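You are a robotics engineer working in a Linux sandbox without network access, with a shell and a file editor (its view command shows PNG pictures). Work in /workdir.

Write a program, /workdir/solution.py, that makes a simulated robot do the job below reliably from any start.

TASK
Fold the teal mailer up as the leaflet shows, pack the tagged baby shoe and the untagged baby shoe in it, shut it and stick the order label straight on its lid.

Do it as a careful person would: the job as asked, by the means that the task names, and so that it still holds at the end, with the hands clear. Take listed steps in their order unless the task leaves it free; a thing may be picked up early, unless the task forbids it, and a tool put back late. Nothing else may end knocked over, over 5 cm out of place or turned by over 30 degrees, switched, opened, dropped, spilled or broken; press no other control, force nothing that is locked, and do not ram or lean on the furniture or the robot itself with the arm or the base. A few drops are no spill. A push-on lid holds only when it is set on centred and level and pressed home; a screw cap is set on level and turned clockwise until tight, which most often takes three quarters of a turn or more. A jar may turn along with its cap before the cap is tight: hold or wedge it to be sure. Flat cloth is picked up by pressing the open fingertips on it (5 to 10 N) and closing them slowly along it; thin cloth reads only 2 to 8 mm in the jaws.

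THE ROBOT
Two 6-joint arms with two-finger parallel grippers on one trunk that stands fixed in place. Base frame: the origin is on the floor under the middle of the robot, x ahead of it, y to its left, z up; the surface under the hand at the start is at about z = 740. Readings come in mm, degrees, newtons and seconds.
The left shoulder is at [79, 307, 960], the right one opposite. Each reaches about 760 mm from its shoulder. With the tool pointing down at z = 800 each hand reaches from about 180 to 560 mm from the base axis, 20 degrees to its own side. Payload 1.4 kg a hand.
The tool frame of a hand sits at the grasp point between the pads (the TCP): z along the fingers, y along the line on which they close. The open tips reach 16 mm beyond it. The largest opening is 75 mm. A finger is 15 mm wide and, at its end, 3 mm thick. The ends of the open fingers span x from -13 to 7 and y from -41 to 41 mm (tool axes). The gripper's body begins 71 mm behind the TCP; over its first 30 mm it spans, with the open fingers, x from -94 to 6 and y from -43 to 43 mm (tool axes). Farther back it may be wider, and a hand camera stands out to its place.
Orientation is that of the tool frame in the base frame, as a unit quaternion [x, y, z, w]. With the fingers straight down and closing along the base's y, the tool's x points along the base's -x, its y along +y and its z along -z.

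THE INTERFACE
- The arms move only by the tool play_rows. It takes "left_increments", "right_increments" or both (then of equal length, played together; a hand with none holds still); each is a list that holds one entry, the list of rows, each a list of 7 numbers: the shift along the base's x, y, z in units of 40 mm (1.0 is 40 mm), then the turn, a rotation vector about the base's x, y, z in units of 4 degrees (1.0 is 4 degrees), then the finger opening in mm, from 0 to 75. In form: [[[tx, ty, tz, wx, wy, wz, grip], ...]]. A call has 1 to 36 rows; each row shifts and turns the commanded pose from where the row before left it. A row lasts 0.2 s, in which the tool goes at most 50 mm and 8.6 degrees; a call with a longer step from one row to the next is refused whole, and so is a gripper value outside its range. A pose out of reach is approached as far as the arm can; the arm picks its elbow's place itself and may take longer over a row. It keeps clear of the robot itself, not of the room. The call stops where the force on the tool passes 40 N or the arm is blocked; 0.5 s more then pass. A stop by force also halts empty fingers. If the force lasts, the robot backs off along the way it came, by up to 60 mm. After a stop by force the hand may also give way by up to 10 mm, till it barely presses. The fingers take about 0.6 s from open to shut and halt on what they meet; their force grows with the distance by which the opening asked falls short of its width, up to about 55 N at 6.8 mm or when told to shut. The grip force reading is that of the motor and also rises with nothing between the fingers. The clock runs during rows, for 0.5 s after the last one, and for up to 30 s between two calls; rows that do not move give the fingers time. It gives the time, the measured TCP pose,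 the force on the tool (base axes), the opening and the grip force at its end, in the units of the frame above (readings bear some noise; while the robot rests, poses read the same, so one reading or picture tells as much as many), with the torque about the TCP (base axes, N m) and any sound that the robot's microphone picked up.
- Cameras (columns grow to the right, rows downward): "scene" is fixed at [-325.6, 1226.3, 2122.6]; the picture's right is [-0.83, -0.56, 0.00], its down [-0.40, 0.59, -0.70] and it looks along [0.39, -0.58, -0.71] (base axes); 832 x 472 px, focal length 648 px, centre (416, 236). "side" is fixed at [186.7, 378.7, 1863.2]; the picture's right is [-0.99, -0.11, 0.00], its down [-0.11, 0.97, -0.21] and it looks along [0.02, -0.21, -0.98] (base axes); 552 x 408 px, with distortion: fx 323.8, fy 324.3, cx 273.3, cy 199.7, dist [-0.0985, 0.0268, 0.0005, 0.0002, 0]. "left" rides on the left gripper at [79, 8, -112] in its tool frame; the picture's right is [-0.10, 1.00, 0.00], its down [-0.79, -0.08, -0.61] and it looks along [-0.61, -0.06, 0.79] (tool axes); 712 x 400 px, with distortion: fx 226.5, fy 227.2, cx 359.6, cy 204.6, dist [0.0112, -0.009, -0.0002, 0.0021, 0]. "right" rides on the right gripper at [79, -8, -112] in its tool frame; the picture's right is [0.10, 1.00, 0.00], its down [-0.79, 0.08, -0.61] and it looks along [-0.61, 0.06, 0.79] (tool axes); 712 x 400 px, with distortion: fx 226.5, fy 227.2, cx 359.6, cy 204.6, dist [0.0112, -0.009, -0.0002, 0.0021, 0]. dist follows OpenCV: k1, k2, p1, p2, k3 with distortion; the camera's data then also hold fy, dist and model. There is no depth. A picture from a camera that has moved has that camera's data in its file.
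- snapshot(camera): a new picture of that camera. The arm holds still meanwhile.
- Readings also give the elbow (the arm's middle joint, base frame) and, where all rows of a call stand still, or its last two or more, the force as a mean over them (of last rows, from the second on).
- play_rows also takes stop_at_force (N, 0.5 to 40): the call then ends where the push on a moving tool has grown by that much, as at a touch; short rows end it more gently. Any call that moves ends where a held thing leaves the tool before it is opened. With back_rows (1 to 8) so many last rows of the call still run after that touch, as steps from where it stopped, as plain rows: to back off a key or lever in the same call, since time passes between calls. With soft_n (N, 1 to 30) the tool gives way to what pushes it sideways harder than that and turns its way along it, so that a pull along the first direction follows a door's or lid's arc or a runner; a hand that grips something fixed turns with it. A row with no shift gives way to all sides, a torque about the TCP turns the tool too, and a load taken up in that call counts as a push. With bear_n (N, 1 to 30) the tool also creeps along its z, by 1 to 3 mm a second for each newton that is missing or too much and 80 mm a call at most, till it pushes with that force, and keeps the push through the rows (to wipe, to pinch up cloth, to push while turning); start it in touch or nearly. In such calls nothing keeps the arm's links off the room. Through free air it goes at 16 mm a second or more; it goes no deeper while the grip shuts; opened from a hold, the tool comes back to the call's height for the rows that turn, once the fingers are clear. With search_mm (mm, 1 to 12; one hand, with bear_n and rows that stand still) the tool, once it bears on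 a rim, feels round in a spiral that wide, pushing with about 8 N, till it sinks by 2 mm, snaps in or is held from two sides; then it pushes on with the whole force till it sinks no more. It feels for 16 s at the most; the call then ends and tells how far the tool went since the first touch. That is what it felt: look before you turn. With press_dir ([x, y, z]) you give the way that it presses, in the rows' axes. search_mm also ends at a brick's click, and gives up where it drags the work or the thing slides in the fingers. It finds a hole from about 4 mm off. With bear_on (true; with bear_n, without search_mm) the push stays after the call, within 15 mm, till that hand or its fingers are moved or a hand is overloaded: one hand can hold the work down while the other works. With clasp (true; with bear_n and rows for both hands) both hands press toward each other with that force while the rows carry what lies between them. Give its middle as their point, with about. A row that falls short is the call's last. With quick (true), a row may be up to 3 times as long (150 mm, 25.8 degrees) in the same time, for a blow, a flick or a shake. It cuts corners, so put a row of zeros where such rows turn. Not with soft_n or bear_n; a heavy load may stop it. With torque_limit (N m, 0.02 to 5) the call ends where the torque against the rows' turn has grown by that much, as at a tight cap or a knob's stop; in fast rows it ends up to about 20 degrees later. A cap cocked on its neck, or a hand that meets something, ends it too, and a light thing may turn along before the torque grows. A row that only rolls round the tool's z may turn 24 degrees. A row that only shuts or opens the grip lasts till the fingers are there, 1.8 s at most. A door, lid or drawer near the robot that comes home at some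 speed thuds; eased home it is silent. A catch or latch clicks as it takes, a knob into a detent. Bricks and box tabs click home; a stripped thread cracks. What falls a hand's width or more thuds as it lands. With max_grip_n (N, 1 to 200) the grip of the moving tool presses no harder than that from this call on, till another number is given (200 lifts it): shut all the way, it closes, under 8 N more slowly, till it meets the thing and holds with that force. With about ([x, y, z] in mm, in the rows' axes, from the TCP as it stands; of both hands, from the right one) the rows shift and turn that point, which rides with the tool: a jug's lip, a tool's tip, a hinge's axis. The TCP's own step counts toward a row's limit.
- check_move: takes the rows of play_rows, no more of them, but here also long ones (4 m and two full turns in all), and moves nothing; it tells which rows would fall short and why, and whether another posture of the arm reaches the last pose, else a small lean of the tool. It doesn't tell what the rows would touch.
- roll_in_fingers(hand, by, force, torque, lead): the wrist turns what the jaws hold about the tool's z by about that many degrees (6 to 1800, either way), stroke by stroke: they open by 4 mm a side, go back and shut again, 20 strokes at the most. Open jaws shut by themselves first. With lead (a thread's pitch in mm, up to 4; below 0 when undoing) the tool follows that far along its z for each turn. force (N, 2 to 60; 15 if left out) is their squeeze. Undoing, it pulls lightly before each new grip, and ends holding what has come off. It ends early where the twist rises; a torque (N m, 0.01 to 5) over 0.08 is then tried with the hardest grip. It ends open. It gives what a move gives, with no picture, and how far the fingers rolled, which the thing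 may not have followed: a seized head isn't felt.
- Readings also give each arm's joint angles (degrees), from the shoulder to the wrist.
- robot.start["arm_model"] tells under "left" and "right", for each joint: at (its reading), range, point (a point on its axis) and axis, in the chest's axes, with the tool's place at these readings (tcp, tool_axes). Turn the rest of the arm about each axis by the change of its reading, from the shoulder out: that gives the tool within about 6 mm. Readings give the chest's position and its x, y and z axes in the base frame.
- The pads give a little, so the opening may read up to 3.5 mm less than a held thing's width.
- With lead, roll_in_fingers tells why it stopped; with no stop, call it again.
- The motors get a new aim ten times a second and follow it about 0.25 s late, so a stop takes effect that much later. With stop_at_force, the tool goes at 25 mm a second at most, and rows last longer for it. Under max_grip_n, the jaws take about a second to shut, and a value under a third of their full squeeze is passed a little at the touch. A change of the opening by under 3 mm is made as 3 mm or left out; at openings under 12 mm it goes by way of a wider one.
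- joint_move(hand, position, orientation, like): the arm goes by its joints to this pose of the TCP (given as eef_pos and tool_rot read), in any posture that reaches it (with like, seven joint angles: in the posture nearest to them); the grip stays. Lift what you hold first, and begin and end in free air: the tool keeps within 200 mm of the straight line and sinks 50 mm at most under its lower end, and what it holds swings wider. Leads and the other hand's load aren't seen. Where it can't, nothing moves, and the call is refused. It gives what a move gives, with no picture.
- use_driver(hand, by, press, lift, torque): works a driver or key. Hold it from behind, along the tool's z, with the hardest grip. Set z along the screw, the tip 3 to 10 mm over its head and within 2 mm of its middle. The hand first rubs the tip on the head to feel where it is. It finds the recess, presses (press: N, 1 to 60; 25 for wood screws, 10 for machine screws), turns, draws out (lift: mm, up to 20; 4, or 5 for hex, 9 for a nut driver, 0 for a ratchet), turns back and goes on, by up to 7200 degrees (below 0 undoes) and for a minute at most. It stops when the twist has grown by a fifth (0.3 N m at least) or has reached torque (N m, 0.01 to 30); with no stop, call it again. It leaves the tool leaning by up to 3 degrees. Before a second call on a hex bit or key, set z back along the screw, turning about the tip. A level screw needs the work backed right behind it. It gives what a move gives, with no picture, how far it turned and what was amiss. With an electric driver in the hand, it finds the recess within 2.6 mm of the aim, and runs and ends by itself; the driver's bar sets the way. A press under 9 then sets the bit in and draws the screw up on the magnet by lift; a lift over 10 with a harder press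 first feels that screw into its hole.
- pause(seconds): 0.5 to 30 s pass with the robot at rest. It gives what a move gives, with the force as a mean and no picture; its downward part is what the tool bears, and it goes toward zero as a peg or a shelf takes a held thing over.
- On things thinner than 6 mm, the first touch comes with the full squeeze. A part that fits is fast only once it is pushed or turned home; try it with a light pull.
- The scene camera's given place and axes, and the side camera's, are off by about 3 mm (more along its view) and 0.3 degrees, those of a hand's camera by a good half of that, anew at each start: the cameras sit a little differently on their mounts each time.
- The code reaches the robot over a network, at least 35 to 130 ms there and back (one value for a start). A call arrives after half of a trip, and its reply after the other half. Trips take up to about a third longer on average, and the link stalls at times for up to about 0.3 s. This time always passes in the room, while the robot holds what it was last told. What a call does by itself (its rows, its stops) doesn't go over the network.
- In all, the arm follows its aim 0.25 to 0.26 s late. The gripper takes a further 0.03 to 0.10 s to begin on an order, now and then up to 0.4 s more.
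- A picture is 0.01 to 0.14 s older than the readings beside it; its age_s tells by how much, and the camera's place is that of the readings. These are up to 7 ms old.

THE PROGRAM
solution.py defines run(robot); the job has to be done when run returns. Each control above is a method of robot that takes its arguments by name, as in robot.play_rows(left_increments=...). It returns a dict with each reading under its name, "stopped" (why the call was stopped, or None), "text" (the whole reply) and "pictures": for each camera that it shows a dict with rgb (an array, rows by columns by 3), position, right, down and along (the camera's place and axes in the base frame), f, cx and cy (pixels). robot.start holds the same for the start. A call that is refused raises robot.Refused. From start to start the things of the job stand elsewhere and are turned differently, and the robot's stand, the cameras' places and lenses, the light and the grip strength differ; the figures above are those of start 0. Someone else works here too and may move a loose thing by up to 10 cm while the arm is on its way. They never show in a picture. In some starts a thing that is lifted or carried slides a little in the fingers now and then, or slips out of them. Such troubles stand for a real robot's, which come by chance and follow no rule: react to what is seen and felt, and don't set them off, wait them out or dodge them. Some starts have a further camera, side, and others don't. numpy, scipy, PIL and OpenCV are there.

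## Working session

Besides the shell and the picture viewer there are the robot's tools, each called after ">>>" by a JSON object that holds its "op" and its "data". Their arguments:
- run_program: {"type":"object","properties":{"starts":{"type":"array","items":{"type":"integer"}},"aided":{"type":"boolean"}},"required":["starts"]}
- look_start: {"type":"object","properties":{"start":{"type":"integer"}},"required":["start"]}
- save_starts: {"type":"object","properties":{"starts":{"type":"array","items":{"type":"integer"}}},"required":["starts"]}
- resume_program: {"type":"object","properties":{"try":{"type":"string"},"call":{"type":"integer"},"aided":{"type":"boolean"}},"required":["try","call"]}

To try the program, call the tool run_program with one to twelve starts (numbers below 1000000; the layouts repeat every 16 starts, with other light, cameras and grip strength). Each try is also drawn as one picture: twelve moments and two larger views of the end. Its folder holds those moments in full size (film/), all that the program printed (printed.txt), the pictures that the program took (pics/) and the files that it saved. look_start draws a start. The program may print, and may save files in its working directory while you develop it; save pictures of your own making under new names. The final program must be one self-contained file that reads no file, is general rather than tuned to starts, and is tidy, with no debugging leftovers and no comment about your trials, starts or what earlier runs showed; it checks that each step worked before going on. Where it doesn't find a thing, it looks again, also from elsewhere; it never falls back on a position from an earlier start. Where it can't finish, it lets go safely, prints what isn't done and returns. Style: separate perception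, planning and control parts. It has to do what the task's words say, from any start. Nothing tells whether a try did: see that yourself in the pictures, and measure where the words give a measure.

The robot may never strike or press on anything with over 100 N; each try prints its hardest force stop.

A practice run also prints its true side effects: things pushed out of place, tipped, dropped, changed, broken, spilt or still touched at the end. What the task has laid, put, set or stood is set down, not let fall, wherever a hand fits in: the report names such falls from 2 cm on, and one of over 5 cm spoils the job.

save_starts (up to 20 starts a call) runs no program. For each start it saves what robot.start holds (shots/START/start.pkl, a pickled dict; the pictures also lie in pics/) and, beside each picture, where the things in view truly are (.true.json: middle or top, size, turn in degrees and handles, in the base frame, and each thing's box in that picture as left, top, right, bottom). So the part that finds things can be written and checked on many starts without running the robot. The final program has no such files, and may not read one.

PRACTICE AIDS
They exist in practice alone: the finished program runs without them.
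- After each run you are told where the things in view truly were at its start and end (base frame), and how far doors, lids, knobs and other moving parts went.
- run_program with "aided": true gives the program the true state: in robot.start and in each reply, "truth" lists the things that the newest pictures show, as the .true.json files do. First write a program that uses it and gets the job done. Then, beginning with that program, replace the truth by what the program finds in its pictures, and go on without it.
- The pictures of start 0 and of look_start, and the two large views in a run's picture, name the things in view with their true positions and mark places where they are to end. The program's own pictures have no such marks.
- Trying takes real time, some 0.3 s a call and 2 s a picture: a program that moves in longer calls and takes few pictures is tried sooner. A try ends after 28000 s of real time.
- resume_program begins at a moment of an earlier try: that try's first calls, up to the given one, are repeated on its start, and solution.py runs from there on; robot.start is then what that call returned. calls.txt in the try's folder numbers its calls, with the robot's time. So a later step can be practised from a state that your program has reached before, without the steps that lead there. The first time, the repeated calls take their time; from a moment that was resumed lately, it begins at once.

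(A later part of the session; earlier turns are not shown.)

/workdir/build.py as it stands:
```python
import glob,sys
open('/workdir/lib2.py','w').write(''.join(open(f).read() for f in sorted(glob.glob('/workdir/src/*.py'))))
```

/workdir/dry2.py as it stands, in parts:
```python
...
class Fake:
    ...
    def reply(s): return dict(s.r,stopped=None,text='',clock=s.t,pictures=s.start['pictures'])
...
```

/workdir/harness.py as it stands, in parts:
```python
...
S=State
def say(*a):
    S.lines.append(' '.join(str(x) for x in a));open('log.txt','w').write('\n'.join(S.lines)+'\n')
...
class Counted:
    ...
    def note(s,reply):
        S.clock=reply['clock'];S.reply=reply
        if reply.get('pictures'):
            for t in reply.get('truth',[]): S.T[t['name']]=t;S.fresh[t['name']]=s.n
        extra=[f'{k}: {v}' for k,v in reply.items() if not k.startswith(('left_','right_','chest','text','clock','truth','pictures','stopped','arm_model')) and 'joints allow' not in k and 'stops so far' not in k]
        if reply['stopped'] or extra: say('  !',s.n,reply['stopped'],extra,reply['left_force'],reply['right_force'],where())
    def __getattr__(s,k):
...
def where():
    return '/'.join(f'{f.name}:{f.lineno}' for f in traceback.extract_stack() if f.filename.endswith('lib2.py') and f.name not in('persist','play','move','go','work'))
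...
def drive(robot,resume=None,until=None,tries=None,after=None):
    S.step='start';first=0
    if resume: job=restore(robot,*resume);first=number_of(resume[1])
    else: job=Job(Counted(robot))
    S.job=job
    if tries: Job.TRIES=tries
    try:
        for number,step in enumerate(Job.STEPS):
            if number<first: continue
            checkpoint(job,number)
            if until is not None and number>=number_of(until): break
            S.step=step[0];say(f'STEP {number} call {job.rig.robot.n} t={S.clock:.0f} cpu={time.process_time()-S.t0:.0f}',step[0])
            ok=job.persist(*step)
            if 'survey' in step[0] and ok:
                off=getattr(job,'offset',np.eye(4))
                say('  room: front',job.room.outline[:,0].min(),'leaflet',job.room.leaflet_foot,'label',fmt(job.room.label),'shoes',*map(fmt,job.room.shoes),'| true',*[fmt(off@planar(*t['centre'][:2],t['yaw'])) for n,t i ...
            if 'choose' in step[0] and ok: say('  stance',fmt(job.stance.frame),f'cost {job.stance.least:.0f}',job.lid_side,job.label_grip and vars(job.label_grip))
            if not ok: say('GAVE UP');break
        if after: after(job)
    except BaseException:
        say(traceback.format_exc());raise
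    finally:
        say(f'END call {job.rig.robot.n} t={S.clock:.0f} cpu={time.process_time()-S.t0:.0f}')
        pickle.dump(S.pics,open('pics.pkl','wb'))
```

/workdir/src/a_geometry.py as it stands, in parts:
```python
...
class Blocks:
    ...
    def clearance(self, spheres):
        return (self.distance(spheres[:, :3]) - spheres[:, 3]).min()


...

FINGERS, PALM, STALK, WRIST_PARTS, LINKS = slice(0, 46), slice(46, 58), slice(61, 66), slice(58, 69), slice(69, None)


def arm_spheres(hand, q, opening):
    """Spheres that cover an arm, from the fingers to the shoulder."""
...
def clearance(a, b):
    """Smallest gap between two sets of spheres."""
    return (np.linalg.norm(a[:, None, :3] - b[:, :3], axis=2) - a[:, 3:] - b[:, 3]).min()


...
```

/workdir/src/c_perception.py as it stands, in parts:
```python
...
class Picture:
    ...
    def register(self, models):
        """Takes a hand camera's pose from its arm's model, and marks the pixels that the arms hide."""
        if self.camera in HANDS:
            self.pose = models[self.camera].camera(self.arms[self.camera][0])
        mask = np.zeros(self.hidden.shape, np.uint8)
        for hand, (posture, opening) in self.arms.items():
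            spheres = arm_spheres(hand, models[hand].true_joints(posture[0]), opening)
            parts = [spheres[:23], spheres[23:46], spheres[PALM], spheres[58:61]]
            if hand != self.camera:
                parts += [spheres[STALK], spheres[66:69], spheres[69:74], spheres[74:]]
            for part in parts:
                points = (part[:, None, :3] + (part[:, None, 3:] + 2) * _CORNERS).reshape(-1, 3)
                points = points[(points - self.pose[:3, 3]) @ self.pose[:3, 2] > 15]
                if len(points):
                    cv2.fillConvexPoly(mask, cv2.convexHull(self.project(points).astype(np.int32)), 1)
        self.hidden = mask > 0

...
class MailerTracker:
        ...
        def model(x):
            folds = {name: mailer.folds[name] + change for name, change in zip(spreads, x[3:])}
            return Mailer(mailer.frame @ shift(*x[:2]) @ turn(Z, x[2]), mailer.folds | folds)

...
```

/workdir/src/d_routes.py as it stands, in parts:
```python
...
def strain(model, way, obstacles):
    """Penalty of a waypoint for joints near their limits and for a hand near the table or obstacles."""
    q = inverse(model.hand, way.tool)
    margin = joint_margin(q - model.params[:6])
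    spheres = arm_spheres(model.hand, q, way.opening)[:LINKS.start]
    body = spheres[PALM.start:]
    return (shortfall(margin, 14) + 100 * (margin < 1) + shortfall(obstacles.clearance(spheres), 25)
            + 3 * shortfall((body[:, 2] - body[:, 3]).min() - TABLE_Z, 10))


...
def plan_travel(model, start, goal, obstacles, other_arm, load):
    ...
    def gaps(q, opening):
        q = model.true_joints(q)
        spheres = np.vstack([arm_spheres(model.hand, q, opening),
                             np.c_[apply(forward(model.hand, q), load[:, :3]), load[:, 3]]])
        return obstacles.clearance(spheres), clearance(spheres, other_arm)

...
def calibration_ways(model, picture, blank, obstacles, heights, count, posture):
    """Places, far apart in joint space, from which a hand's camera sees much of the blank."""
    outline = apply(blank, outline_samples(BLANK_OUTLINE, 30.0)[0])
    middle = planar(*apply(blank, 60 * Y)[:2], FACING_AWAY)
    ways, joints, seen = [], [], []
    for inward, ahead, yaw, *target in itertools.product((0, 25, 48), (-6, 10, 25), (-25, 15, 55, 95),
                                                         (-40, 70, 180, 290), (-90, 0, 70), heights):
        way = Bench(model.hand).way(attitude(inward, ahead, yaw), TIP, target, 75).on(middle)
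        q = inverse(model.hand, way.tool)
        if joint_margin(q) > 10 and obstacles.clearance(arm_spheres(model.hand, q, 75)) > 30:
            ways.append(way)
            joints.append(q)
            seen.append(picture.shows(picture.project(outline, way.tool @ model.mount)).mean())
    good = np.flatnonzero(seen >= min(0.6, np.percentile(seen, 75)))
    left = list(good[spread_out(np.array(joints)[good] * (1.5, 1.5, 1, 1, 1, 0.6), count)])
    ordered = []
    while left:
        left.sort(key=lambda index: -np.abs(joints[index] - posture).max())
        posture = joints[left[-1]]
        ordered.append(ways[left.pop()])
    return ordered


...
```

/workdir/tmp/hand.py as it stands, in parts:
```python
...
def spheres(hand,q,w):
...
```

```bash
cd /workdir && python3 - <<'EOF'
def sub(f,a,b,n=1):
    p='/workdir/src/'+f;s=open(p).read();assert s.count(a)>=1,(f,a);open(p,'w').write(s.replace(a,b))
sub('a_geometry.py','''FINGERS, PALM, STALK, WRIST_PARTS, LINKS = slice(0, 46), slice(46, 58), slice(61, 66), slice(58, 69), slice(69, None)
''','''# The parts of an arm's spheres.
FINGERS = slice(0, 23), slice(23, 46)
PALM, MOTOR, STALK, WRIST_PARTS, FOREARM_PARTS, UPPER_ARM_PARTS = map(slice, (46, 58, 61, 66, 69, 74), (58, 61, 66, 69, 74, 78))
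HAND, BELOW_ELBOW = slice(0, 69), slice(0, 74)
''')
sub('c_perception.py','''            parts = [spheres[:23], spheres[23:46], spheres[PALM], spheres[58:61]]
            if hand != self.camera:
                parts += [spheres[STALK], spheres[66:69], spheres[69:74], spheres[74:]]
            for part in parts:
                points = (part[:, None, :3] + (part[:, None, 3:] + 2) * _CORNERS).reshape(-1, 3)
''','''            parts = [*FINGERS, PALM, MOTOR]
            if hand != self.camera:
                parts += [STALK, WRIST_PARTS, FOREARM_PARTS, UPPER_ARM_PARTS]
            for part in parts:
                points = (spheres[part, None, :3] + (spheres[part, None, 3:] + 2) * _CORNERS).reshape(-1, 3)
''')
sub('d_routes.py','[:LINKS.start]','[HAND]')
sub('d_routes.py','''        spheres = np.vstack([arm_spheres(model.hand, q, opening),
''','''        spheres = np.vstack([arm_spheres(model.hand, q, opening)[BELOW_ELBOW],
''')
sub('d_routes.py','obstacles.clearance(arm_spheres(model.hand, q, 75)) > 30','obstacles.clearance(arm_spheres(model.hand, q, 75)[BELOW_ELBOW]) > 30')
EOF
cat > ed.py <<'EOF'
def sub(f,a,b):
    import glob
    p=glob.glob('/workdir/src/'+f+'*')[0];s=open(p).read();assert s.count(a)==1,(f,s.count(a),a);open(p,'w').write(s.replace(a,b))
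def suball(f,a,b):
    import glob
    p=glob.glob('/workdir/src/'+f+'*')[0];s=open(p).read();assert s.count(a)>=1,(f,a);open(p,'w').write(s.replace(a,b))
def between(f,a,b,new):
    """replace from the start of a up to (not including) b"""
    import glob
    p=glob.glob('/workdir/src/'+f+'*')[0];s=open(p).read();assert s.count(a)==1,(f,s.count(a),a);i=s.index(a);j=s.index(b,i+1) if b else len(s);open(p,'w').write(s[:i]+new+s[j:])
EOF
python3 build.py && OMP_NUM_THREADS=1 timeout 550 python3 dry2.py 3
```

```text
LAYOUT 3Traceback (most recent call last):
  File "/workdir/dry2.py", line 93, in <module>
    try: SUB.get(f.__name__,f)(job,*args)
         ~~~~~~~~~~~~~~~~~~~~~^^^^^^^^^^^
  File "/workdir/dry2.py", line 62, in calibrate
    ways=calibration_ways(s.rig.models[hand],s.rig.develop(hand,s.rig.robot.start),s.mailer.frame,s.obstacles(),heights,count,s.rig[hand].aim)
  File "/workdir/lib2.py", line 1589, in calibration_ways
    good = np.flatnonzero(seen >= min(0.6, np.percentile(seen, 75)))
                          ^^^^^^^^^^^^^^^^^^^^^^^^^^^^^^^^^^^^^^^^^
TypeError: '>=' not supported between instances of 'list' and 'float'
```

```bash
cd /workdir && python3 - <<'EOF'
from ed import *
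sub('d_routes','good = np.flatnonzero(seen >= min(0.6, np.percentile(seen, 75)))','good = np.flatnonzero(np.array(seen) >= min(0.6, np.percentile(seen, 75)))')
EOF
python3 build.py && OMP_NUM_THREADS=1 timeout 550 python3 dry2.py 3
```

```text
LAYOUT 3
   room front 300.0 foot 782.0 label (542,-427,-55) shoes (430,258,87) (610,205,-59)
   STANCE(405,0,0)=0 shoe-l0(500,420,0) shoe-l3(540,500,0) slide(419,-22,-44) slide(406,-0,-0) STANCE(410,0,-92)=2 carry(410,0,-92) STANCE(430,-140,-88)=9 carry(430,-140,-88) shoe-l11(453,-139,-88) shoe-l2(405,-141,-88) left {'hand': 'right', 'skew': 0, 'camera_side': -1}
   sim 745 calls 273 shots 101 cpu 15 []
   fold the first lid wing:fold_flap2280 cardl=-2; fold the back wall:fold_back_wall2302 cardr=-3; turn the mailer:carry2247 cardr=-1; fold the left front ear:fold_ear2320 cardl=-1; raise the right outer wall:raise_outer_wall2335 cardr=-1; raise the left outer wall:raise_outer_wall2335 cardl=-2; lock the right side:hold_walls_upright2351 cardr=-1; lock the left side:lock_side2371 cardl=-3; set the box ready:carry2247 cardr=-4; stick the label on:stick_label2508 hh=-10; press the label and the lid down:smooth_label2514 cardl=-1
```

```bash
cd /workdir && export OMP_NUM_THREADS=1; (timeout 570 python3 dry2.py 0 1 2 4 5 6 7 > tmp/d1.txt 2>&1 &) ; timeout 570 python3 dry2.py 8 9 10 11 12 13 14 15 > tmp/d2.txt 2>&1; sleep 5; cat tmp/d1.txt tmp/d2.txt | sed -E 's/[a-z ]+:[a-z_]+[0-9]+ card[lr]=-?[0-4];? ?//g'
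```

```text
LAYOUT 0
   room front 188.0 foot 686.0 label (259,-203,-98) shoes (294,445,-178) (370,556,-126)
   FAILED fold the right back ear the right hand cannot reach where it is needed ['fold_ear:2324', 'work:76', 'work:2011', 'go:2008', 'move:1961']
   STANCE(380,30,0)=0 shoe-l0(260,500,60) slide(380,31,-0) STANCE(415,75,-87)=150 carry(415,75,-87) left None
   sim 330 calls 109 shots 54 cpu 8 []

LAYOUT 1
   room front 248.0 foot 734.0 label (544,-260,-63) shoes (480,416,-169) (513,502,-10)
   STANCE(345,35,-180)=2 slide(346,36,179) STANCE(370,0,-90)=0 carry(370,0,-90) STANCE(380,0,-90)=0 shoe-l2(393,0,-90) shoe-l0(345,-0,-90) right {'hand': 'right', 'skew': -8, 'camera_side': 1}
   sim 679 calls 244 shots 93 cpu 14 []
lock the left side:lock_side2372 hh=8;stick the label on:stick_label2503 hh=7; stick the label on:stick_label2505 hh=-20; stick the label on:stick_label2508 hh=-35; press the label and the lid down:smooth_label2513 hh=-13;
LAYOUT 2
   room front 196.0 foot 638.0 label (468,-314,-97) shoes (459,234,157) (320,363,-68)
   STANCE(380,0,0)=0 shoe-l0(460,420,0) shoe-l0(300,500,60) slide(278,3,-89) slide(329,3,-45) slide(380,1,-0) STANCE(365,40,-85)=1 carry(365,40,-85) STANCE(380,0,-90)=0 shoe-l2(388,42,-85) shoe-l0(340,38,-85) left {'hand': 'right', 'skew': -8, 'camera_side': 1}
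   sim 726 calls 264 shots 103 cpu 14 []
lock the left side:lock_side2372 hh=7;stick the label on:stick_label2503 hh=8; stick the label on:stick_label2505 hh=-20; stick the label on:stick_label2508 hh=-35; press the label and the lid down:smooth_label2513 hh=-13;
LAYOUT 4
   room front 148.0 foot 554.0 label (294,-413,-64) shoes (474,389,174) (341,383,-139)
   STANCE(330,-75,0)=48 slide(330,-74,-0) STANCE(335,0,-90)=3 carry(335,0,-90) STANCE(375,-5,-77)=4 carry(375,-5,-77) shoe-l2(397,0,-77) shoe-l0(351,-11,-77) left {'hand': 'right', 'skew': 32, 'camera_side': -1}
   sim 690 calls 247 shots 95 cpu 14 []
lock the left side:lock_side2372 hh=1; lock the left side:lock_side2376 hh=8;take the label:pick_label2471 trunkr=-11; take the label:pick_label2480 trunkr=-11; take the label:pick_label2482 trunkr=8;
LAYOUT 5
   room front 288.0 foot 782.0 label (556,-224,-81) shoes (605,390,159) (406,426,43)
   FAILED turn the mailer the right hand cannot reach where it is needed ['take_stance:2212', 'carry:82', 'carry:2249', 'work:76', 'work:2011', 'go:2008', 'move:1961']
   STANCE(360,155,-180)=0 slide(361,155,-180) STANCE(380,5,-90)=0 right None
   sim 275 calls 84 shots 47 cpu 6 []

LAYOUT 6
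   room front 292.0 foot 738.0 label (549,-369,-115) shoes (423,213,-116) (612,318,-127)
   STANCE(380,35,-180)=0 shoe-l0(420,300,0) slide(381,35,-180) STANCE(380,0,-90)=0 carry(380,0,-90) STANCE(380,0,-90)=0 shoe-l2(403,0,-90) shoe-l2(355,-0,-90) right {'hand': 'right', 'skew': 0, 'camera_side': 1}
   sim 701 calls 254 shots 94 cpu 13 []
stick the label on:stick_label2505 hh=-8; stick the label on:stick_label2508 hh=-23; press the label and the lid down:smooth_label2513 hh=2;
LAYOUT 7
   room front 196.0 foot 666.0 label (469,-362,-78) shoes (437,336,142) (400,472,12)
   STANCE(380,70,-180)=0 shoe-l0(540,420,0) slide(375,191,-175) slide(380,72,180) STANCE(380,5,-90)=0 carry(380,5,-90) STANCE(380,0,-90)=0 shoe-l2(403,5,-90) shoe-l0(355,5,-90) right {'hand': 'right', 'skew': 0, 'camera_side': 1}
   sim 704 calls 254 shots 98 cpu 13 []
stick the label on:stick_label2505 hh=-8; stick the label on:stick_label2508 hh=-23; press the label and the lid down:smooth_label2513 hh=2;
LAYOUT 8
   room front 352.0 foot 846.0 label (488,-315,-90) shoes (656,234,-101) (458,330,-96)
   FAILED fold the first lid wing the left hand cannot reach where it is needed ['fold_flap:2283', 'lift_edge:2272', 'work:76', 'work:2011', 'go:2008', 'move:1961']
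   STANCE(420,0,0)=0 shoe-l16(540,460,0) shoe-l0(420,460,60) slide(452,17,-30) slide(420,1,-1) left None
   sim 225 calls 72 shots 40 cpu 6 []

LAYOUT 9
   room front 148.0 foot 638.0 label (281,-271,-53) shoes (368,392,-10) (471,497,13)
   FAILED fold the first lid wing the right hand cannot reach where it is needed ['fold_flap:2283', 'lift_edge:2272', 'work:76', 'work:2011', 'go:2008', 'move:1961']
   STANCE(350,215,-180)=0 shoe-l0(300,460,0) slide(374,184,-146) slide(351,215,-179) right None
   sim 200 calls 63 shots 39 cpu 6 []

LAYOUT 10
   room front 144.0 foot 518.0 label (451,-165,-117) shoes (383,406,150) (241,445,-88)
   STANCE(315,-5,0)=216 shoe-l0(380,540,0) shoe-l0(260,620,60) slide(303,138,-45) slide(308,137,-1) slide(315,-4,-0) STANCE(300,15,-90)=124 carry(300,15,-90) STANCE(345,0,-72)=14 carry(345,0,-72) shoe-l2(367,7,-72) shoe-l0(321,-8,-72) left {'hand': 'right', 'skew': 0, 'camera_side': 1}
   sim 752 calls 274 shots 105 cpu 17 []
fold the right back ear:fold_ear2322 fixr=-6;lock the left side:lock_side2372 hh=-6; lock the left side:lock_side2376 hh=1; lock the left side:lock_side2377 hh=6; lock the left side:lock_side2378 hh=5; lock the left side:lock_side2379 hh=5;stick the label on:stick_label2505 hh=-8; stick the label on:stick_label2508 hh=-23; press the label and the lid down:smooth_label2513 hh=2;
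LAYOUT 11
   room front 244.0 foot 718.0 label (397,-433,-67) shoes (578,219,176) (450,302,-72)
   FAILED pack the first shoe the left hand cannot reach where it is needed ['pack_shoe:2434', 'put:85', 'put_shoe:2426', 'go:2008', 'move:1961']
   STANCE(400,0,0)=0 shoe-l2(540,420,0) shoe-l0(540,500,0) slide(412,-2,-28) slide(400,1,-1) STANCE(380,0,-90)=0 carry(380,0,-90) STANCE(425,-120,-88)=24 carry(425,-120,-88) left {'hand': 'right', 'skew': 0, 'camera_side': -1}
   sim 601 calls 218 shots 84 cpu 12 []

LAYOUT 12
   room front 292.0 foot 778.0 label (503,-207,-91) shoes (649,421,93) (517,589,-30)
   FAILED lay the blank ready the right hand cannot reach where it is needed ['take_stance:2212', 'slide:79', 'slide:2230', 'move:1961']
   STANCE(365,205,173)=1 shoe-l16(380,580,60) right None
   sim 85 calls 26 shots 13 cpu 3 []
   
LAYOUT 13
   room front 192.0 foot 694.0 label (423,-174,-67) shoes (618,363,-1) (416,485,-101)
   FAILED fold the right front ear the right hand cannot reach where it is needed ['fold_ear:2322', 'work:76', 'work:2011', 'go:2008', 'move:1961']
   STANCE(380,80,2)=0 shoe-l2(500,580,0) shoe-l0(340,620,0) slide(357,241,-132) slide(360,215,-88) slide(370,149,-44) slide(379,81,1) STANCE(300,90,-90)=227 carry(300,90,-90) left None
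   sim 365 calls 120 shots 65 cpu 9 []

LAYOUT 14
   room front 168.0 foot 542.0 label (445,-402,-97) shoes (299,287,-162) (494,340,-79)
   FAILED press the label and the lid down the arms are in each other's way ['smooth_label:2513', 'rest:2039', 'travel:2029']
   STANCE(325,-60,0)=84 shoe-l0(500,380,60) slide(287,14,-71) slide(306,-21,-36) slide(316,-39,-36) slide(326,-60,-0) STANCE(330,-40,-90)=91 carry(330,-40,-90) STANCE(340,-85,-83)=1 carry(340,-85,-83) shoe-l6(363,-82,-83) shoe-l6(315,-88,-83) left {'hand': 'right', 'skew': -24, 'camera_side': 1}
   sim 706 calls 256 shots 105 cpu 15 []
   lay the blank ready:put_shoe2420 fixl=-14; lay the blank ready:put_shoe2425 fixl=-17; lay the blank ready:put_shoe2426 fixl=-6;lock the left side:lock_side2372 hh=1; lock the left side:lock_side2376 hh=7;stick the label on:stick_label2500 hh=-2; stick the label on:stick_label2503 hh=-24; stick the label on:stick_label2505 hh=-23; stick the label on:stick_label2508 hh=-52
LAYOUT 15
   room front 240.0 foot 738.0 label (431,-416,-56) shoes (395,259,162) (421,422,55)
   FAILED pack the first shoe the left hand cannot reach where it is needed ['pack_shoe:2434', 'put:85', 'put_shoe:2426', 'go:2008', 'move:1961']
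   STANCE(395,45,-180)=0 slide(388,-1,-139) slide(395,44,-179) STANCE(380,0,-90)=0 shoe-l0(540,340,0) carry(380,0,-90) STANCE(435,-120,-88)=17 carry(435,-120,-88) right {'hand': 'right', 'skew': 0, 'camera_side': -1}
   sim 588 calls 215 shots 83 cpu 12 []
```

```bash
cd /workdir && cat > solution.py <<'EOF'
import sys
sys.path.insert(0,'/workdir')
import harness
def run(robot): harness.drive(robot,until='choose a place for the blank',tries=2)
EOF
```

```text
(no output)
```

>>> {"op": "run_program", "data": {"starts": [4,8,10], "aided": true}}

```text
start 4: the program crashed; ended at 3 s after 2 calls; force stops 0; side effects: none; picture: runs/072_start4/film.png
truly, at the start (base frame, mm): teal mailer middle [338.0, -56.0, 741.0], turned 8.0 degrees; tagged baby shoe middle [474.0, 389.0, 761.0], turned 174.0 degrees; teal mailer inside top [338.0, -53.0, 742.0], turned 8.0 degrees; untagged baby shoe middle [341.0, 383.0, 761.0], turned -139.0 degrees; order label middle [294.0, -413.0, 815.0], turned -64.0 degrees; teal mailer front wall middle [351.0, -146.0, 741.0], turned to 0.0 degrees (shut 90.0, open 0.0); teal mailer left outer wall middle [224.0, -73.0, 741.0], turned to -0.0 degrees (shut 90.0, open 0.0); teal mailer left front ear middle [241.0, -161.0, 741.0], turned to -0.0 degrees (shut 90.0, open 0.0); teal mailer back wall middle [325.0, 34.0, 741.0], turned to -0.0 degrees (shut 90.0, open 0.0); teal mailer lid middle [313.0, 123.0, 741.0], turned to 0.0 degrees (shut 90.0, open 0.0); teal mailer left wall top middle [193.0, -77.0, 741.0], turned to 0.0 degrees (shut 90.0, open 0.0); teal mailer tuck flap middle [301.0, 208.0, 741.0], turned to -0.0 degrees (shut 90.0, open 0.0); teal mailer right outer wall middle [452.0, -40.0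, 741.0], turned to 0.0 degrees (shut 90.0, open 0.0); teal mailer right front ear middle [461.0, -130.0, 741.0], turned to -0.0 degrees (shut 90.0, open 0.0); teal mailer left back ear middle [216.0, 17.0, 741.0], turned to 0.0 degrees (shut 90.0, open 0.0); teal mailer left lid wing middle [214.0, 111.0, 741.0], turned to 0.0 degrees (shut 90.0, open 0.0)
truly, at the end (base frame, mm): teal mailer middle [338.0, -56.0, 741.0], turned 8.0 degrees; tagged baby shoe middle [474.0, 389.0, 761.0], turned 174.0 degrees; teal mailer inside top [338.0, -53.0, 742.0], turned 8.0 degrees; untagged baby shoe middle [341.0, 383.0, 761.0], turned -139.0 degrees; order label middle [294.0, -413.0, 815.0], turned -64.0 degrees; label feeder middle [330.0, -395.0, 777.0], turned -64.0 degrees; teal mailer lid middle [313.0, 123.0, 741.0], turned to 0.0 degrees (shut 90.0, open 0.0); teal mailer tuck flap middle [301.0, 208.0, 741.0], turned to -0.0 degrees (shut 90.0, open 0.0); teal mailer left lid wing middle [214.0, 111.0, 741.0], turned to 0.0 degrees (shut 90.0, open 0.0); teal mailer right lid wing middle [411.0, 139.0, 741.0], turned to 0.0 degrees (shut 90.0, open 0.0); teal mailer back wall middle [325.0, 34.0, 741.0], turned to -0.0 degrees (shut 90.0, open 0.0); teal mailer left back ear middle [216.0, 17.0, 741.0], turned to 0.0 degrees (shut 90.0, open 0.0); teal mailer right back ear middle [436.0, 48.0, 741.0], turned to 0.0 degrees (shut 90.0, open 0.0); teal mailer left front ear middle [241.0, -161.0, 741.0], turned to -0.0 degrees (shut 90.0, open 0.0); teal mailer front wall middle [351.0, -146.0, 741.0], turned to 0.0 degrees (shut 90.0, open 0.0); teal mailer left outer wall middle [224.0, -73.0, 741.0], turned to -0.0 degrees (shut 90.0, open 0.0)
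truly, parts that move: teal mailer front wall turns from 90 (shut) to 0 (open) degrees: 0 at the start, 0 to 0 on the way, 0 at the end; teal mailer left outer wall turns from 90 (shut) to 0 (open) degrees: -0 at the start, -0 to -0 on the way, -0 at the end; teal mailer left front ear turns from 90 (shut) to 0 (open) degrees: -0 at the start, -0 to -0 on the way, -0 at the end; teal mailer back wall turns from 90 (shut) to 0 (open) degrees: -0 at the start, -0 to -0 on the way, -0 at the end; teal mailer lid turns from 90 (shut) to 0 (open) degrees: 0 at the start, 0 to 0 on the way, 0 at the end; teal mailer left wall top turns from 90 (shut) to 0 (open) degrees: 0 at the start, 0 to 0 on the way, 0 at the end; teal mailer tuck flap turns from 90 (shut) to 0 (open) degrees: -0 at the start, -0 to -0 on the way, -0 at the end; teal mailer right outer wall turns from 90 (shut) to 0 (open) degrees: 0 at the start, 0 to 0 on the way, 0 at the end
Traceback (most recent call last):
  File "solution.py", line 4, in run
    def run(robot): harness.drive(robot,until='choose a place for the blank',tries=2)
                    ~~~~~~~~~~~~~^^^^^^^^^^^^^^^^^^^^^^^^^^^^^^^^^^^^^^^^^^^^^^^^^^^^
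  File "/workdir/harness.py", line 102, in drive
    ok=job.persist(*step)
  File "/workdir/lib2.py", line 2566, in persist
    step(self, *arguments)
    ~~~~^^^^^^^^^^^^^^^^^^
  File "/workdir/lib2.py", line 2130, in calibrate
    pictures = [self.rig.snapshot(second)]
                ~~~~~~~~~~~~~~~~~^^^^^^^^
  File "/workdir/lib2.py", line 1917, in snapshot
    return self.develop(camera, self.robot.snapshot(camera=camera))
                                ~~~~~~~~~~~~~~~~~~~^^^^^^^^^^^^^^^
  File "/workdir/harness.py", line 32, in f
    r=v(**kw);s.note(r);return r
              ~~~~~~^^^
  File "/workdir/harness.py", line 22, in note
    S.clock=reply['clock'];S.reply=reply
            ~~~~~^^^^^^^^^
KeyError: 'clock'

start 8: the program crashed; ended at 3 s after 2 calls; force stops 0; side effects: none; picture: runs/072_start8/film.png
truly, at the start (base frame, mm): teal mailer middle [482.0, 32.0, 741.0], turned -59.0 degrees; tagged baby shoe middle [656.0, 234.0, 762.0], turned -101.0 degrees; teal mailer inside top [485.0, 34.0, 742.0], turned -59.0 degrees; untagged baby shoe middle [458.0, 330.0, 761.0], turned -96.0 degrees; order label middle [488.0, -315.0, 815.0], turned -90.0 degrees; teal mailer front wall middle [405.0, -15.0, 741.0], turned to 0.0 degrees (shut 90.0, open 0.0); teal mailer right front ear middle [463.0, -109.0, 741.0], turned to -0.0 degrees (shut 90.0, open 0.0); teal mailer left front ear middle [348.0, 81.0, 741.0], turned to 0.0 degrees (shut 90.0, open 0.0); teal mailer right outer wall middle [542.0, -66.0, 741.0], turned to -0.0 degrees (shut 90.0, open 0.0); teal mailer right wall top middle [558.0, -93.0, 741.0], turned to -0.0 degrees (shut 90.0, open 0.0); teal mailer right inner wall middle [574.0, -119.0, 741.0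], turned to -0.0 degrees (shut 90.0, open 0.0); teal mailer left outer wall middle [422.0, 131.0, 741.0], turned to 0.0 degrees (shut 90.0, open 0.0); label feeder middle [529.0, -314.0, 777.0], turned -90.0 degrees; teal mailer left wall top middle [406.0, 157.0, 741.0], turned to -0.0 degrees (shut 90.0, open 0.0); teal mailer left inner wall middle [390.0, 184.0, 741.0], turned to -0.0 degrees (shut 90.0, open 0.0); teal mailer back wall middle [560.0, 79.0, 741.0], turned to 0.0 degrees (shut 90.0, open 0.0)
truly, at the end (base frame, mm): teal mailer middle [482.0, 32.0, 741.0], turned -59.0 degrees; tagged baby shoe middle [656.0, 234.0, 762.0], turned -101.0 degrees; teal mailer inside top [485.0, 34.0, 742.0], turned -59.0 degrees; untagged baby shoe middle [458.0, 330.0, 761.0], turned -96.0 degrees; order label middle [488.0, -315.0, 815.0], turned -90.0 degrees; label feeder middle [529.0, -314.0, 777.0], turned -90.0 degrees; teal mailer right front ear middle [463.0, -109.0, 741.0], turned to -0.0 degrees (shut 90.0, open 0.0); teal mailer left inner wall middle [390.0, 184.0, 741.0], turned to -0.0 degrees (shut 90.0, open 0.0); teal mailer front wall middle [405.0, -15.0, 741.0], turned to 0.0 degrees (shut 90.0, open 0.0); teal mailer right inner wall middle [574.0, -119.0, 741.0], turned to -0.0 degrees (shut 90.0, open 0.0); teal mailer right wall top middle [558.0, -93.0, 741.0], turned to -0.0 degrees (shut 90.0, open 0.0); teal mailer left wall top middle [406.0, 157.0, 741.0], turned to -0.0 degrees (shut 90.0, open 0.0)
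truly, parts that move: teal mailer front wall turns from 90 (shut) to 0 (open) degrees: 0 at the start, 0 to 0 on the way, 0 at the end; teal mailer right front ear turns from 90 (shut) to 0 (open) degrees: -0 at the start, -0 to -0 on the way, -0 at the end; teal mailer left front ear turns from 90 (shut) to 0 (open) degrees: 0 at the start, 0 to 0 on the way, 0 at the end; teal mailer right outer wall turns from 90 (shut) to 0 (open) degrees: -0 at the start, -0 to -0 on the way, -0 at the end; teal mailer right wall top turns from 90 (shut) to 0 (open) degrees: -0 at the start, -0 to -0 on the way, -0 at the end; teal mailer right inner wall turns from 90 (shut) to 0 (open) degrees: -0 at the start, -0 to -0 on the way, -0 at the end; teal mailer left outer wall turns from 90 (shut) to 0 (open) degrees: 0 at the start, 0 to 0 on the way, 0 at the end; teal mailer left wall top turns from 90 (shut) to 0 (open) degrees: -0 at the start, -0 to -0 on the way, -0 at the end
Traceback (most recent call last):
  File "solution.py", line 4, in run
    def run(robot): harness.drive(robot,until='choose a place for the blank',tries=2)
                    ~~~~~~~~~~~~~^^^^^^^^^^^^^^^^^^^^^^^^^^^^^^^^^^^^^^^^^^^^^^^^^^^^
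  File "/workdir/harness.py", line 102, in drive
    ok=job.persist(*step)
  File "/workdir/lib2.py", line 2566, in persist
    step(self, *arguments)
    ~~~~^^^^^^^^^^^^^^^^^^
  File "/workdir/lib2.py", line 2130, in calibrate
    pictures = [self.rig.snapshot(second)]
                ~~~~~~~~~~~~~~~~~^^^^^^^^
  File "/workdir/lib2.py", line 1917, in snapshot
    return self.develop(camera, self.robot.snapshot(camera=camera))
                                ~~~~~~~~~~~~~~~~~~~^^^^^^^^^^^^^^^
  File "/workdir/harness.py", line 32, in f
    r=v(**kw);s.note(r);return r
              ~~~~~~^^^
  File "/workdir/harness.py", line 22, in note
    S.clock=reply['clock'];S.reply=reply
            ~~~~~^^^^^^^^^
KeyError: 'clock'

start 10: the program crashed; ended at 4 s after 2 calls; force stops 0; side effects: none; picture: runs/072_start10/film.png
truly, at the start (base frame, mm): teal mailer middle [299.0, 138.0, 741.0], turned -88.0 degrees; tagged baby shoe middle [383.0, 406.0, 761.0], turned 150.0 degrees; teal mailer inside top [303.0, 138.0, 742.0], turned -88.0 degrees; untagged baby shoe middle [241.0, 445.0, 761.0], turned -88.0 degrees; order label middle [451.0, -165.0, 815.0], turned -117.0 degrees; teal mailer right outer wall middle [303.0, 23.0, 741.0], turned to 0.0 degrees (shut 90.0, open 0.0); teal mailer right wall top middle [305.0, -8.0, 741.0], turned to 0.0 degrees (shut 90.0, open 0.0); teal mailer right front ear middle [214.0, 24.0, 741.0], turned to -0.0 degrees (shut 90.0, open 0.0); teal mailer right inner wall middle [306.0, -39.0, 741.0], turned to 0.0 degrees (shut 90.0, open 0.0); teal mailer right back ear middle [393.0, 30.0, 741.0], turned to 0.0 degrees (shut 90.0, open 0.0); teal mailer front wall middle [209.0, 134.0, 741.0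], turned to 0.0 degrees (shut 90.0, open 0.0); teal mailer left inner wall middle [293.0, 315.0, 741.0], turned to 0.0 degrees (shut 90.0, open 0.0); teal mailer left wall top middle [294.0, 284.0, 741.0], turned to 0.0 degrees (shut 90.0, open 0.0); teal mailer back wall middle [390.0, 141.0, 741.0], turned to -0.0 degrees (shut 90.0, open 0.0); teal mailer left outer wall middle [295.0, 253.0, 741.0], turned to 0.0 degrees (shut 90.0, open 0.0); teal mailer left back ear middle [384.0, 252.0, 741.0], turned to 0.0 degrees (shut 90.0, open 0.0)
truly, at the end (base frame, mm): teal mailer middle [299.0, 138.0, 741.0], turned -88.0 degrees; tagged baby shoe middle [383.0, 406.0, 761.0], turned 150.0 degrees; teal mailer inside top [303.0, 138.0, 742.0], turned -88.0 degrees; untagged baby shoe middle [241.0, 445.0, 761.0], turned -88.0 degrees; order label middle [451.0, -165.0, 815.0], turned -117.0 degrees; teal mailer left inner wall middle [293.0, 315.0, 741.0], turned to 0.0 degrees (shut 90.0, open 0.0); teal mailer left wall top middle [294.0, 284.0, 741.0], turned to 0.0 degrees (shut 90.0, open 0.0); teal mailer left outer wall middle [295.0, 253.0, 741.0], turned to 0.0 degrees (shut 90.0, open 0.0); teal mailer left back ear middle [384.0, 252.0, 741.0], turned to 0.0 degrees (shut 90.0, open 0.0); teal mailer left front ear middle [206.0, 245.0, 741.0], turned to -0.0 degrees (shut 90.0, open 0.0); teal mailer left lid wing middle [479.0, 244.0, 741.0], turned to 0.0 degrees (shut 90.0, open 0.0); label feeder middle [487.0, -184.0, 777.0], turned -117.0 degrees; teal mailer back wall middle [390.0, 141.0, 741.0], turned to -0.0 degrees (shut 90.0, open 0.0); teal mailer front wall middle [209.0, 134.0, 741.0], turned to 0.0 degrees (shut 90.0, open 0.0);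 teal mailer lid middle [480.0, 145.0, 741.0], turned to -0.0 degrees (shut 90.0, open 0.0); teal mailer right inner wall middle [306.0, -39.0, 741.0], turned to 0.0 degrees (shut 90.0, open 0.0)
truly, parts that move: teal mailer right outer wall turns from 90 (shut) to 0 (open) degrees: 0 at the start, 0 to 0 on the way, 0 at the end; teal mailer right wall top turns from 90 (shut) to 0 (open) degrees: 0 at the start, 0 to 0 on the way, 0 at the end; teal mailer right front ear turns from 90 (shut) to 0 (open) degrees: -0 at the start, -0 to -0 on the way, -0 at the end; teal mailer right inner wall turns from 90 (shut) to 0 (open) degrees: 0 at the start, 0 to 0 on the way, 0 at the end; teal mailer right back ear turns from 90 (shut) to 0 (open) degrees: 0 at the start, 0 to 0 on the way, 0 at the end; teal mailer front wall turns from 90 (shut) to 0 (open) degrees: 0 at the start, 0 to 0 on the way, 0 at the end; teal mailer left inner wall turns from 90 (shut) to 0 (open) degrees: 0 at the start, 0 to 0 on the way, 0 at the end; teal mailer left wall top turns from 90 (shut) to 0 (open) degrees: 0 at the start, 0 to 0 on the way, 0 at the end
Traceback (most recent call last):
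  File "solution.py", line 4, in run
    def run(robot): harness.drive(robot,until='choose a place for the blank',tries=2)
                    ~~~~~~~~~~~~~^^^^^^^^^^^^^^^^^^^^^^^^^^^^^^^^^^^^^^^^^^^^^^^^^^^^
  File "/workdir/harness.py", line 102, in drive
    ok=job.persist(*step)
  File "/workdir/lib2.py", line 2566, in persist
    step(self, *arguments)
    ~~~~^^^^^^^^^^^^^^^^^^
  File "/workdir/lib2.py", line 2130, in calibrate
    pictures = [self.rig.snapshot(second)]
                ~~~~~~~~~~~~~~~~~^^^^^^^^
  File "/workdir/lib2.py", line 1917, in snapshot
    return self.develop(camera, self.robot.snapshot(camera=camera))
                                ~~~~~~~~~~~~~~~~~~~^^^^^^^^^^^^^^^
  File "/workdir/harness.py", line 32, in f
    r=v(**kw);s.note(r);return r
              ~~~~~~^^^
  File "/workdir/harness.py", line 22, in note
    S.clock=reply['clock'];S.reply=reply
            ~~~~~^^^^^^^^^
KeyError: 'clock'
```

```bash
cd /workdir; for d in $(ls -d runs/* | tail -3); do echo $d; cat $d/log.txt | cut -c1-400; done
```

```text
runs/072_start10
STEP 0 call 0 t=0 cpu=0 find the mailer
STEP 1 call 0 t=0 cpu=0 calibrate the arms
Traceback (most recent call last):
  File "/workdir/harness.py", line 102, in drive
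    ok=job.persist(*step)
  File "/workdir/lib2.py", line 2566, in persist
    step(self, *arguments)
    ~~~~^^^^^^^^^^^^^^^^^^
  File "/workdir/lib2.py", line 2130, in calibrate
    pictures = [self.rig.snapshot(second)]
                ~~~~~~~~~~~~~~~~~^^^^^^^^
  File "/workdir/lib2.py", line 1917, in snapshot
    return self.develop(camera, self.robot.snapshot(camera=camera))
                                ~~~~~~~~~~~~~~~~~~~^^^^^^^^^^^^^^^
  File "/workdir/harness.py", line 32, in f
    r=v(**kw);s.note(r);return r
              ~~~~~~^^^
  File "/workdir/harness.py", line 22, in note
    S.clock=reply['clock'];S.reply=reply
            ~~~~~^^^^^^^^^
KeyError: 'clock'

END call 2 t=4 cpu=0
runs/072_start4
STEP 0 call 0 t=0 cpu=0 find the mailer
STEP 1 call 0 t=0 cpu=0 calibrate the arms
Traceback (most recent call last):
  File "/workdir/harness.py", line 102, in drive
    ok=job.persist(*step)
  File "/workdir/lib2.py", line 2566, in persist
    step(self, *arguments)
    ~~~~^^^^^^^^^^^^^^^^^^
  File "/workdir/lib2.py", line 2130, in calibrate
    pictures = [self.rig.snapshot(second)]
                ~~~~~~~~~~~~~~~~~^^^^^^^^
  File "/workdir/lib2.py", line 1917, in snapshot
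    return self.develop(camera, self.robot.snapshot(camera=camera))
                                ~~~~~~~~~~~~~~~~~~~^^^^^^^^^^^^^^^
  File "/workdir/harness.py", line 32, in f
    r=v(**kw);s.note(r);return r
              ~~~~~~^^^
  File "/workdir/harness.py", line 22, in note
    S.clock=reply['clock'];S.reply=reply
            ~~~~~^^^^^^^^^
KeyError: 'clock'

END call 2 t=3 cpu=0
runs/072_start8
STEP 0 call 0 t=0 cpu=0 find the mailer
STEP 1 call 0 t=0 cpu=0 calibrate the arms
Traceback (most recent call last):
  File "/workdir/harness.py", line 102, in drive
    ok=job.persist(*step)
  File "/workdir/lib2.py", line 2566, in persist
    step(self, *arguments)
    ~~~~^^^^^^^^^^^^^^^^^^
  File "/workdir/lib2.py", line 2130, in calibrate
    pictures = [self.rig.snapshot(second)]
                ~~~~~~~~~~~~~~~~~^^^^^^^^
  File "/workdir/lib2.py", line 1917, in snapshot
    return self.develop(camera, self.robot.snapshot(camera=camera))
                                ~~~~~~~~~~~~~~~~~~~^^^^^^^^^^^^^^^
  File "/workdir/harness.py", line 32, in f
    r=v(**kw);s.note(r);return r
              ~~~~~~^^^
  File "/workdir/harness.py", line 22, in note
    S.clock=reply['clock'];S.reply=reply
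            ~~~~~^^^^^^^^^
KeyError: 'clock'

END call 2 t=3 cpu=0
```

```bash
cd /workdir && python3 - <<'EOF'
s=open('harness.py').read()
s=s.replace("S.clock=reply['clock'];","S.clock=reply.get('clock',S.clock);")
s=s.replace("if reply['stopped'] or extra: say('  !',s.n,reply['stopped'],extra,reply['left_force'],reply['right_force'],where())","if reply.get('stopped') or extra: say('  !',s.n,reply.get('stopped'),extra,reply.get('left_force'),reply.get('right_force'),where())")
s=s.replace("say(traceback.format_exc());raise","say(traceback.format_exc())")
open('harness.py','w').write(s)
EOF
cat > lg.sh <<'EOF'
#!/bin/bash
# logs of the newest run (all its starts); optional grep -v pattern
n=$(ls /workdir/runs | tail -1 | cut -d_ -f1)
for d in /workdir/runs/${n}_*; do echo "== $(basename $d)"; grep -v -E "${1:-^$}" $d/log.txt | cut -c1-260; done; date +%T
EOF
rm -rf runs/072*/pics
```

```text
(no output)
```

>>> {"op": "run_program", "data": {"starts": [4,10], "aided": true}}

```text
start 4: the program ran to its end; ended at 122 s after 73 calls; force stops 0; side effects: none; picture: runs/073_start4/film.png
truly, at the start (base frame, mm): teal mailer middle [338.0, -56.0, 741.0], turned 8.0 degrees; tagged baby shoe middle [474.0, 389.0, 761.0], turned 174.0 degrees; teal mailer inside top [338.0, -53.0, 742.0], turned 8.0 degrees; untagged baby shoe middle [341.0, 383.0, 761.0], turned -139.0 degrees; order label middle [294.0, -413.0, 815.0], turned -64.0 degrees; teal mailer front wall middle [351.0, -146.0, 741.0], turned to 0.0 degrees (shut 90.0, open 0.0); teal mailer left outer wall middle [224.0, -73.0, 741.0], turned to -0.0 degrees (shut 90.0, open 0.0); teal mailer left front ear middle [241.0, -161.0, 741.0], turned to -0.0 degrees (shut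 90.0, open 0.0); teal mailer back wall middle [325.0, 34.0, 741.0], turned to -0.0 degrees (shut 90.0, open 0.0); teal mailer lid middle [313.0, 123.0, 741.0], turned to 0.0 degrees (shut 90.0, open 0.0); teal mailer left wall top middle [193.0, -77.0, 741.0], turned to 0.0 degrees (shut 90.0, open 0.0); teal mailer tuck flap middle [301.0, 208.0, 741.0], turned to -0.0 degrees (shut 90.0, open 0.0); teal mailer right outer wall middle [452.0, -40.0, 741.0], turned to 0.0 degrees (shut 90.0, open 0.0); teal mailer right front ear middle [461.0, -130.0, 741.0], turned to -0.0 degrees (shut 90.0, open 0.0); teal mailer left back ear middle [216.0, 17.0, 741.0], turned to 0.0 degrees (shut 90.0, open 0.0); teal mailer left lid wing middle [214.0, 111.0, 741.0], turned to 0.0 degrees (shut 90.0, open 0.0)
truly, at the end (base frame, mm): teal mailer middle [338.0, -56.0, 741.0], turned 8.0 degrees; tagged baby shoe middle [474.0, 389.0, 761.0], turned 174.0 degrees; teal mailer inside top [338.0, -53.0, 742.0], turned 8.0 degrees; untagged baby shoe middle [341.0, 383.0, 761.0], turned -139.0 degrees; order label middle [294.0, -413.0, 815.0], turned -64.0 degrees; label feeder middle [330.0, -395.0, 777.0], turned -64.0 degrees; teal mailer tuck flap middle [301.0, 208.0, 741.0], turned to -0.0 degrees (shut 90.0, open 0.0); teal mailer left front ear middle [241.0, -161.0, 741.0], turned to -0.0 degrees (shut 90.0, open 0.0); teal mailer front wall middle [351.0, -146.0, 741.0], turned to 0.0 degrees (shut 90.0, open 0.0); teal mailer lid middle [313.0, 123.0, 741.0], turned to 0.0 degrees (shut 90.0, open 0.0); teal mailer right lid wing middle [411.0, 139.0, 741.0], turned to 0.0 degrees (shut 90.0, open 0.0); teal mailer left lid wing middle [214.0, 111.0, 741.0], turned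 to 0.0 degrees (shut 90.0, open 0.0); teal mailer right front ear middle [461.0, -130.0, 741.0], turned to -0.0 degrees (shut 90.0, open 0.0); teal mailer left outer wall middle [224.0, -73.0, 741.0], turned to -0.0 degrees (shut 90.0, open 0.0); teal mailer left wall top middle [193.0, -77.0, 741.0], turned to 0.0 degrees (shut 90.0, open 0.0); teal mailer left inner wall middle [163.0, -81.0, 741.0], turned to 0.0 degrees (shut 90.0, open 0.0)
truly, parts that move: teal mailer front wall turns from 90 (shut) to 0 (open) degrees: 0 at the start, 0 to 0 on the way, 0 at the end; teal mailer left outer wall turns from 90 (shut) to 0 (open) degrees: -0 at the start, -0 to -0 on the way, -0 at the end; teal mailer left front ear turns from 90 (shut) to 0 (open) degrees: -0 at the start, -0 to -0 on the way, -0 at the end; teal mailer back wall turns from 90 (shut) to 0 (open) degrees: -0 at the start, -0 to -0 on the way, -0 at the end; teal mailer lid turns from 90 (shut) to 0 (open) degrees: 0 at the start, 0 to 0 on the way, 0 at the end; teal mailer left wall top turns from 90 (shut) to 0 (open) degrees: 0 at the start, 0 to 0 on the way, 0 at the end; teal mailer tuck flap turns from 90 (shut) to 0 (open) degrees: -0 at the start, -0 to -0 on the way, -0 at the end; teal mailer right outer wall turns from 90 (shut) to 0 (open) degrees: 0 at the start, 0 to 0 on the way, 0 at the end
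Trouble trying to calibrate the arms: the views of the blank do not agree.
Trouble trying to calibrate the arms: the views of the blank do not agree.

start 10: the program ran to its end; ended at 123 s after 73 calls; force stops 0; side effects: none; picture: runs/073_start10/film.png
truly, at the start (base frame, mm): teal mailer middle [299.0, 138.0, 741.0], turned -88.0 degrees; tagged baby shoe middle [383.0, 406.0, 761.0], turned 150.0 degrees; teal mailer inside top [303.0, 138.0, 742.0], turned -88.0 degrees; untagged baby shoe middle [241.0, 445.0, 761.0], turned -88.0 degrees; order label middle [451.0, -165.0, 815.0], turned -117.0 degrees; teal mailer right outer wall middle [303.0, 23.0, 741.0], turned to 0.0 degrees (shut 90.0, open 0.0); teal mailer right wall top middle [305.0, -8.0, 741.0], turned to 0.0 degrees (shut 90.0, open 0.0); teal mailer right front ear middle [214.0, 24.0, 741.0], turned to -0.0 degrees (shut 90.0, open 0.0); teal mailer right inner wall middle [306.0, -39.0, 741.0], turned to 0.0 degrees (shut 90.0, open 0.0); teal mailer right back ear middle [393.0, 30.0, 741.0], turned to 0.0 degrees (shut 90.0, open 0.0); teal mailer front wall middle [209.0, 134.0, 741.0], turned to 0.0 degrees (shut 90.0, open 0.0); teal mailer left inner wall middle [293.0, 315.0, 741.0], turned to 0.0 degrees (shut 90.0, open 0.0); teal mailer left wall top middle [294.0, 284.0, 741.0], turned to 0.0 degrees (shut 90.0, open 0.0); teal mailer back wall middle [390.0, 141.0, 741.0], turned to -0.0 degrees (shut 90.0, open 0.0); teal mailer left outer wall middle [295.0, 253.0, 741.0], turned to 0.0 degrees (shut 90.0, open 0.0); teal mailer left back ear middle [384.0, 252.0, 741.0], turned to 0.0 degrees (shut 90.0, open 0.0)
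truly, at the end (base frame, mm): teal mailer middle [299.0, 138.0, 741.0], turned -88.0 degrees; tagged baby shoe middle [383.0, 406.0, 761.0], turned 150.0 degrees; teal mailer inside top [303.0, 138.0, 742.0], turned -88.0 degrees; untagged baby shoe middle [241.0, 445.0, 761.0], turned -88.0 degrees; order label middle [451.0, -165.0, 815.0], turned -117.0 degrees; teal mailer left inner wall middle [293.0, 315.0, 741.0], turned to 0.0 degrees (shut 90.0, open 0.0); teal mailer left wall top middle [294.0, 284.0, 741.0], turned to 0.0 degrees (shut 90.0, open 0.0); teal mailer left outer wall middle [295.0, 253.0, 741.0], turned to 0.0 degrees (shut 90.0, open 0.0); teal mailer left back ear middle [384.0, 252.0, 741.0], turned to 0.0 degrees (shut 90.0, open 0.0); teal mailer left front ear middle [206.0, 245.0, 741.0], turned to -0.0 degrees (shut 90.0, open 0.0); teal mailer left lid wing middle [479.0, 244.0, 741.0], turned to 0.0 degrees (shut 90.0, open 0.0); label feeder middle [487.0, -184.0, 777.0], turned -117.0 degrees; teal mailer back wall middle [390.0, 141.0, 741.0], turned to -0.0 degrees (shut 90.0, open 0.0); teal mailer front wall middle [209.0, 134.0, 741.0], turned to 0.0 degrees (shut 90.0, open 0.0); teal mailer lid middle [480.0, 145.0, 741.0], turned to -0.0 degrees (shut 90.0, open 0.0); teal mailer right inner wall middle [306.0, -39.0, 741.0], turned to 0.0 degrees (shut 90.0, open 0.0)
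truly, parts that move: teal mailer right outer wall turns from 90 (shut) to 0 (open) degrees: 0 at the start, 0 to 0 on the way, 0 at the end; teal mailer right wall top turns from 90 (shut) to 0 (open) degrees: 0 at the start, 0 to 0 on the way, 0 at the end; teal mailer right front ear turns from 90 (shut) to 0 (open) degrees: -0 at the start, -0 to -0 on the way, -0 at the end; teal mailer right inner wall turns from 90 (shut) to 0 (open) degrees: 0 at the start, 0 to 0 on the way, 0 at the end; teal mailer right back ear turns from 90 (shut) to 0 (open) degrees: 0 at the start, 0 to 0 on the way, 0 at the end; teal mailer front wall turns from 90 (shut) to 0 (open) degrees: 0 at the start, 0 to 0 on the way, 0 at the end; teal mailer left inner wall turns from 90 (shut) to 0 (open) degrees: 0 at the start, 0 to 0 on the way, 0 at the end; teal mailer left wall top turns from 90 (shut) to 0 (open) degrees: 0 at the start, 0 to 0 on the way, 0 at the end
Trouble trying to calibrate the arms: the views of the blank do not agree.
Trouble trying to calibrate the arms: the views of the blank do not agree.
```

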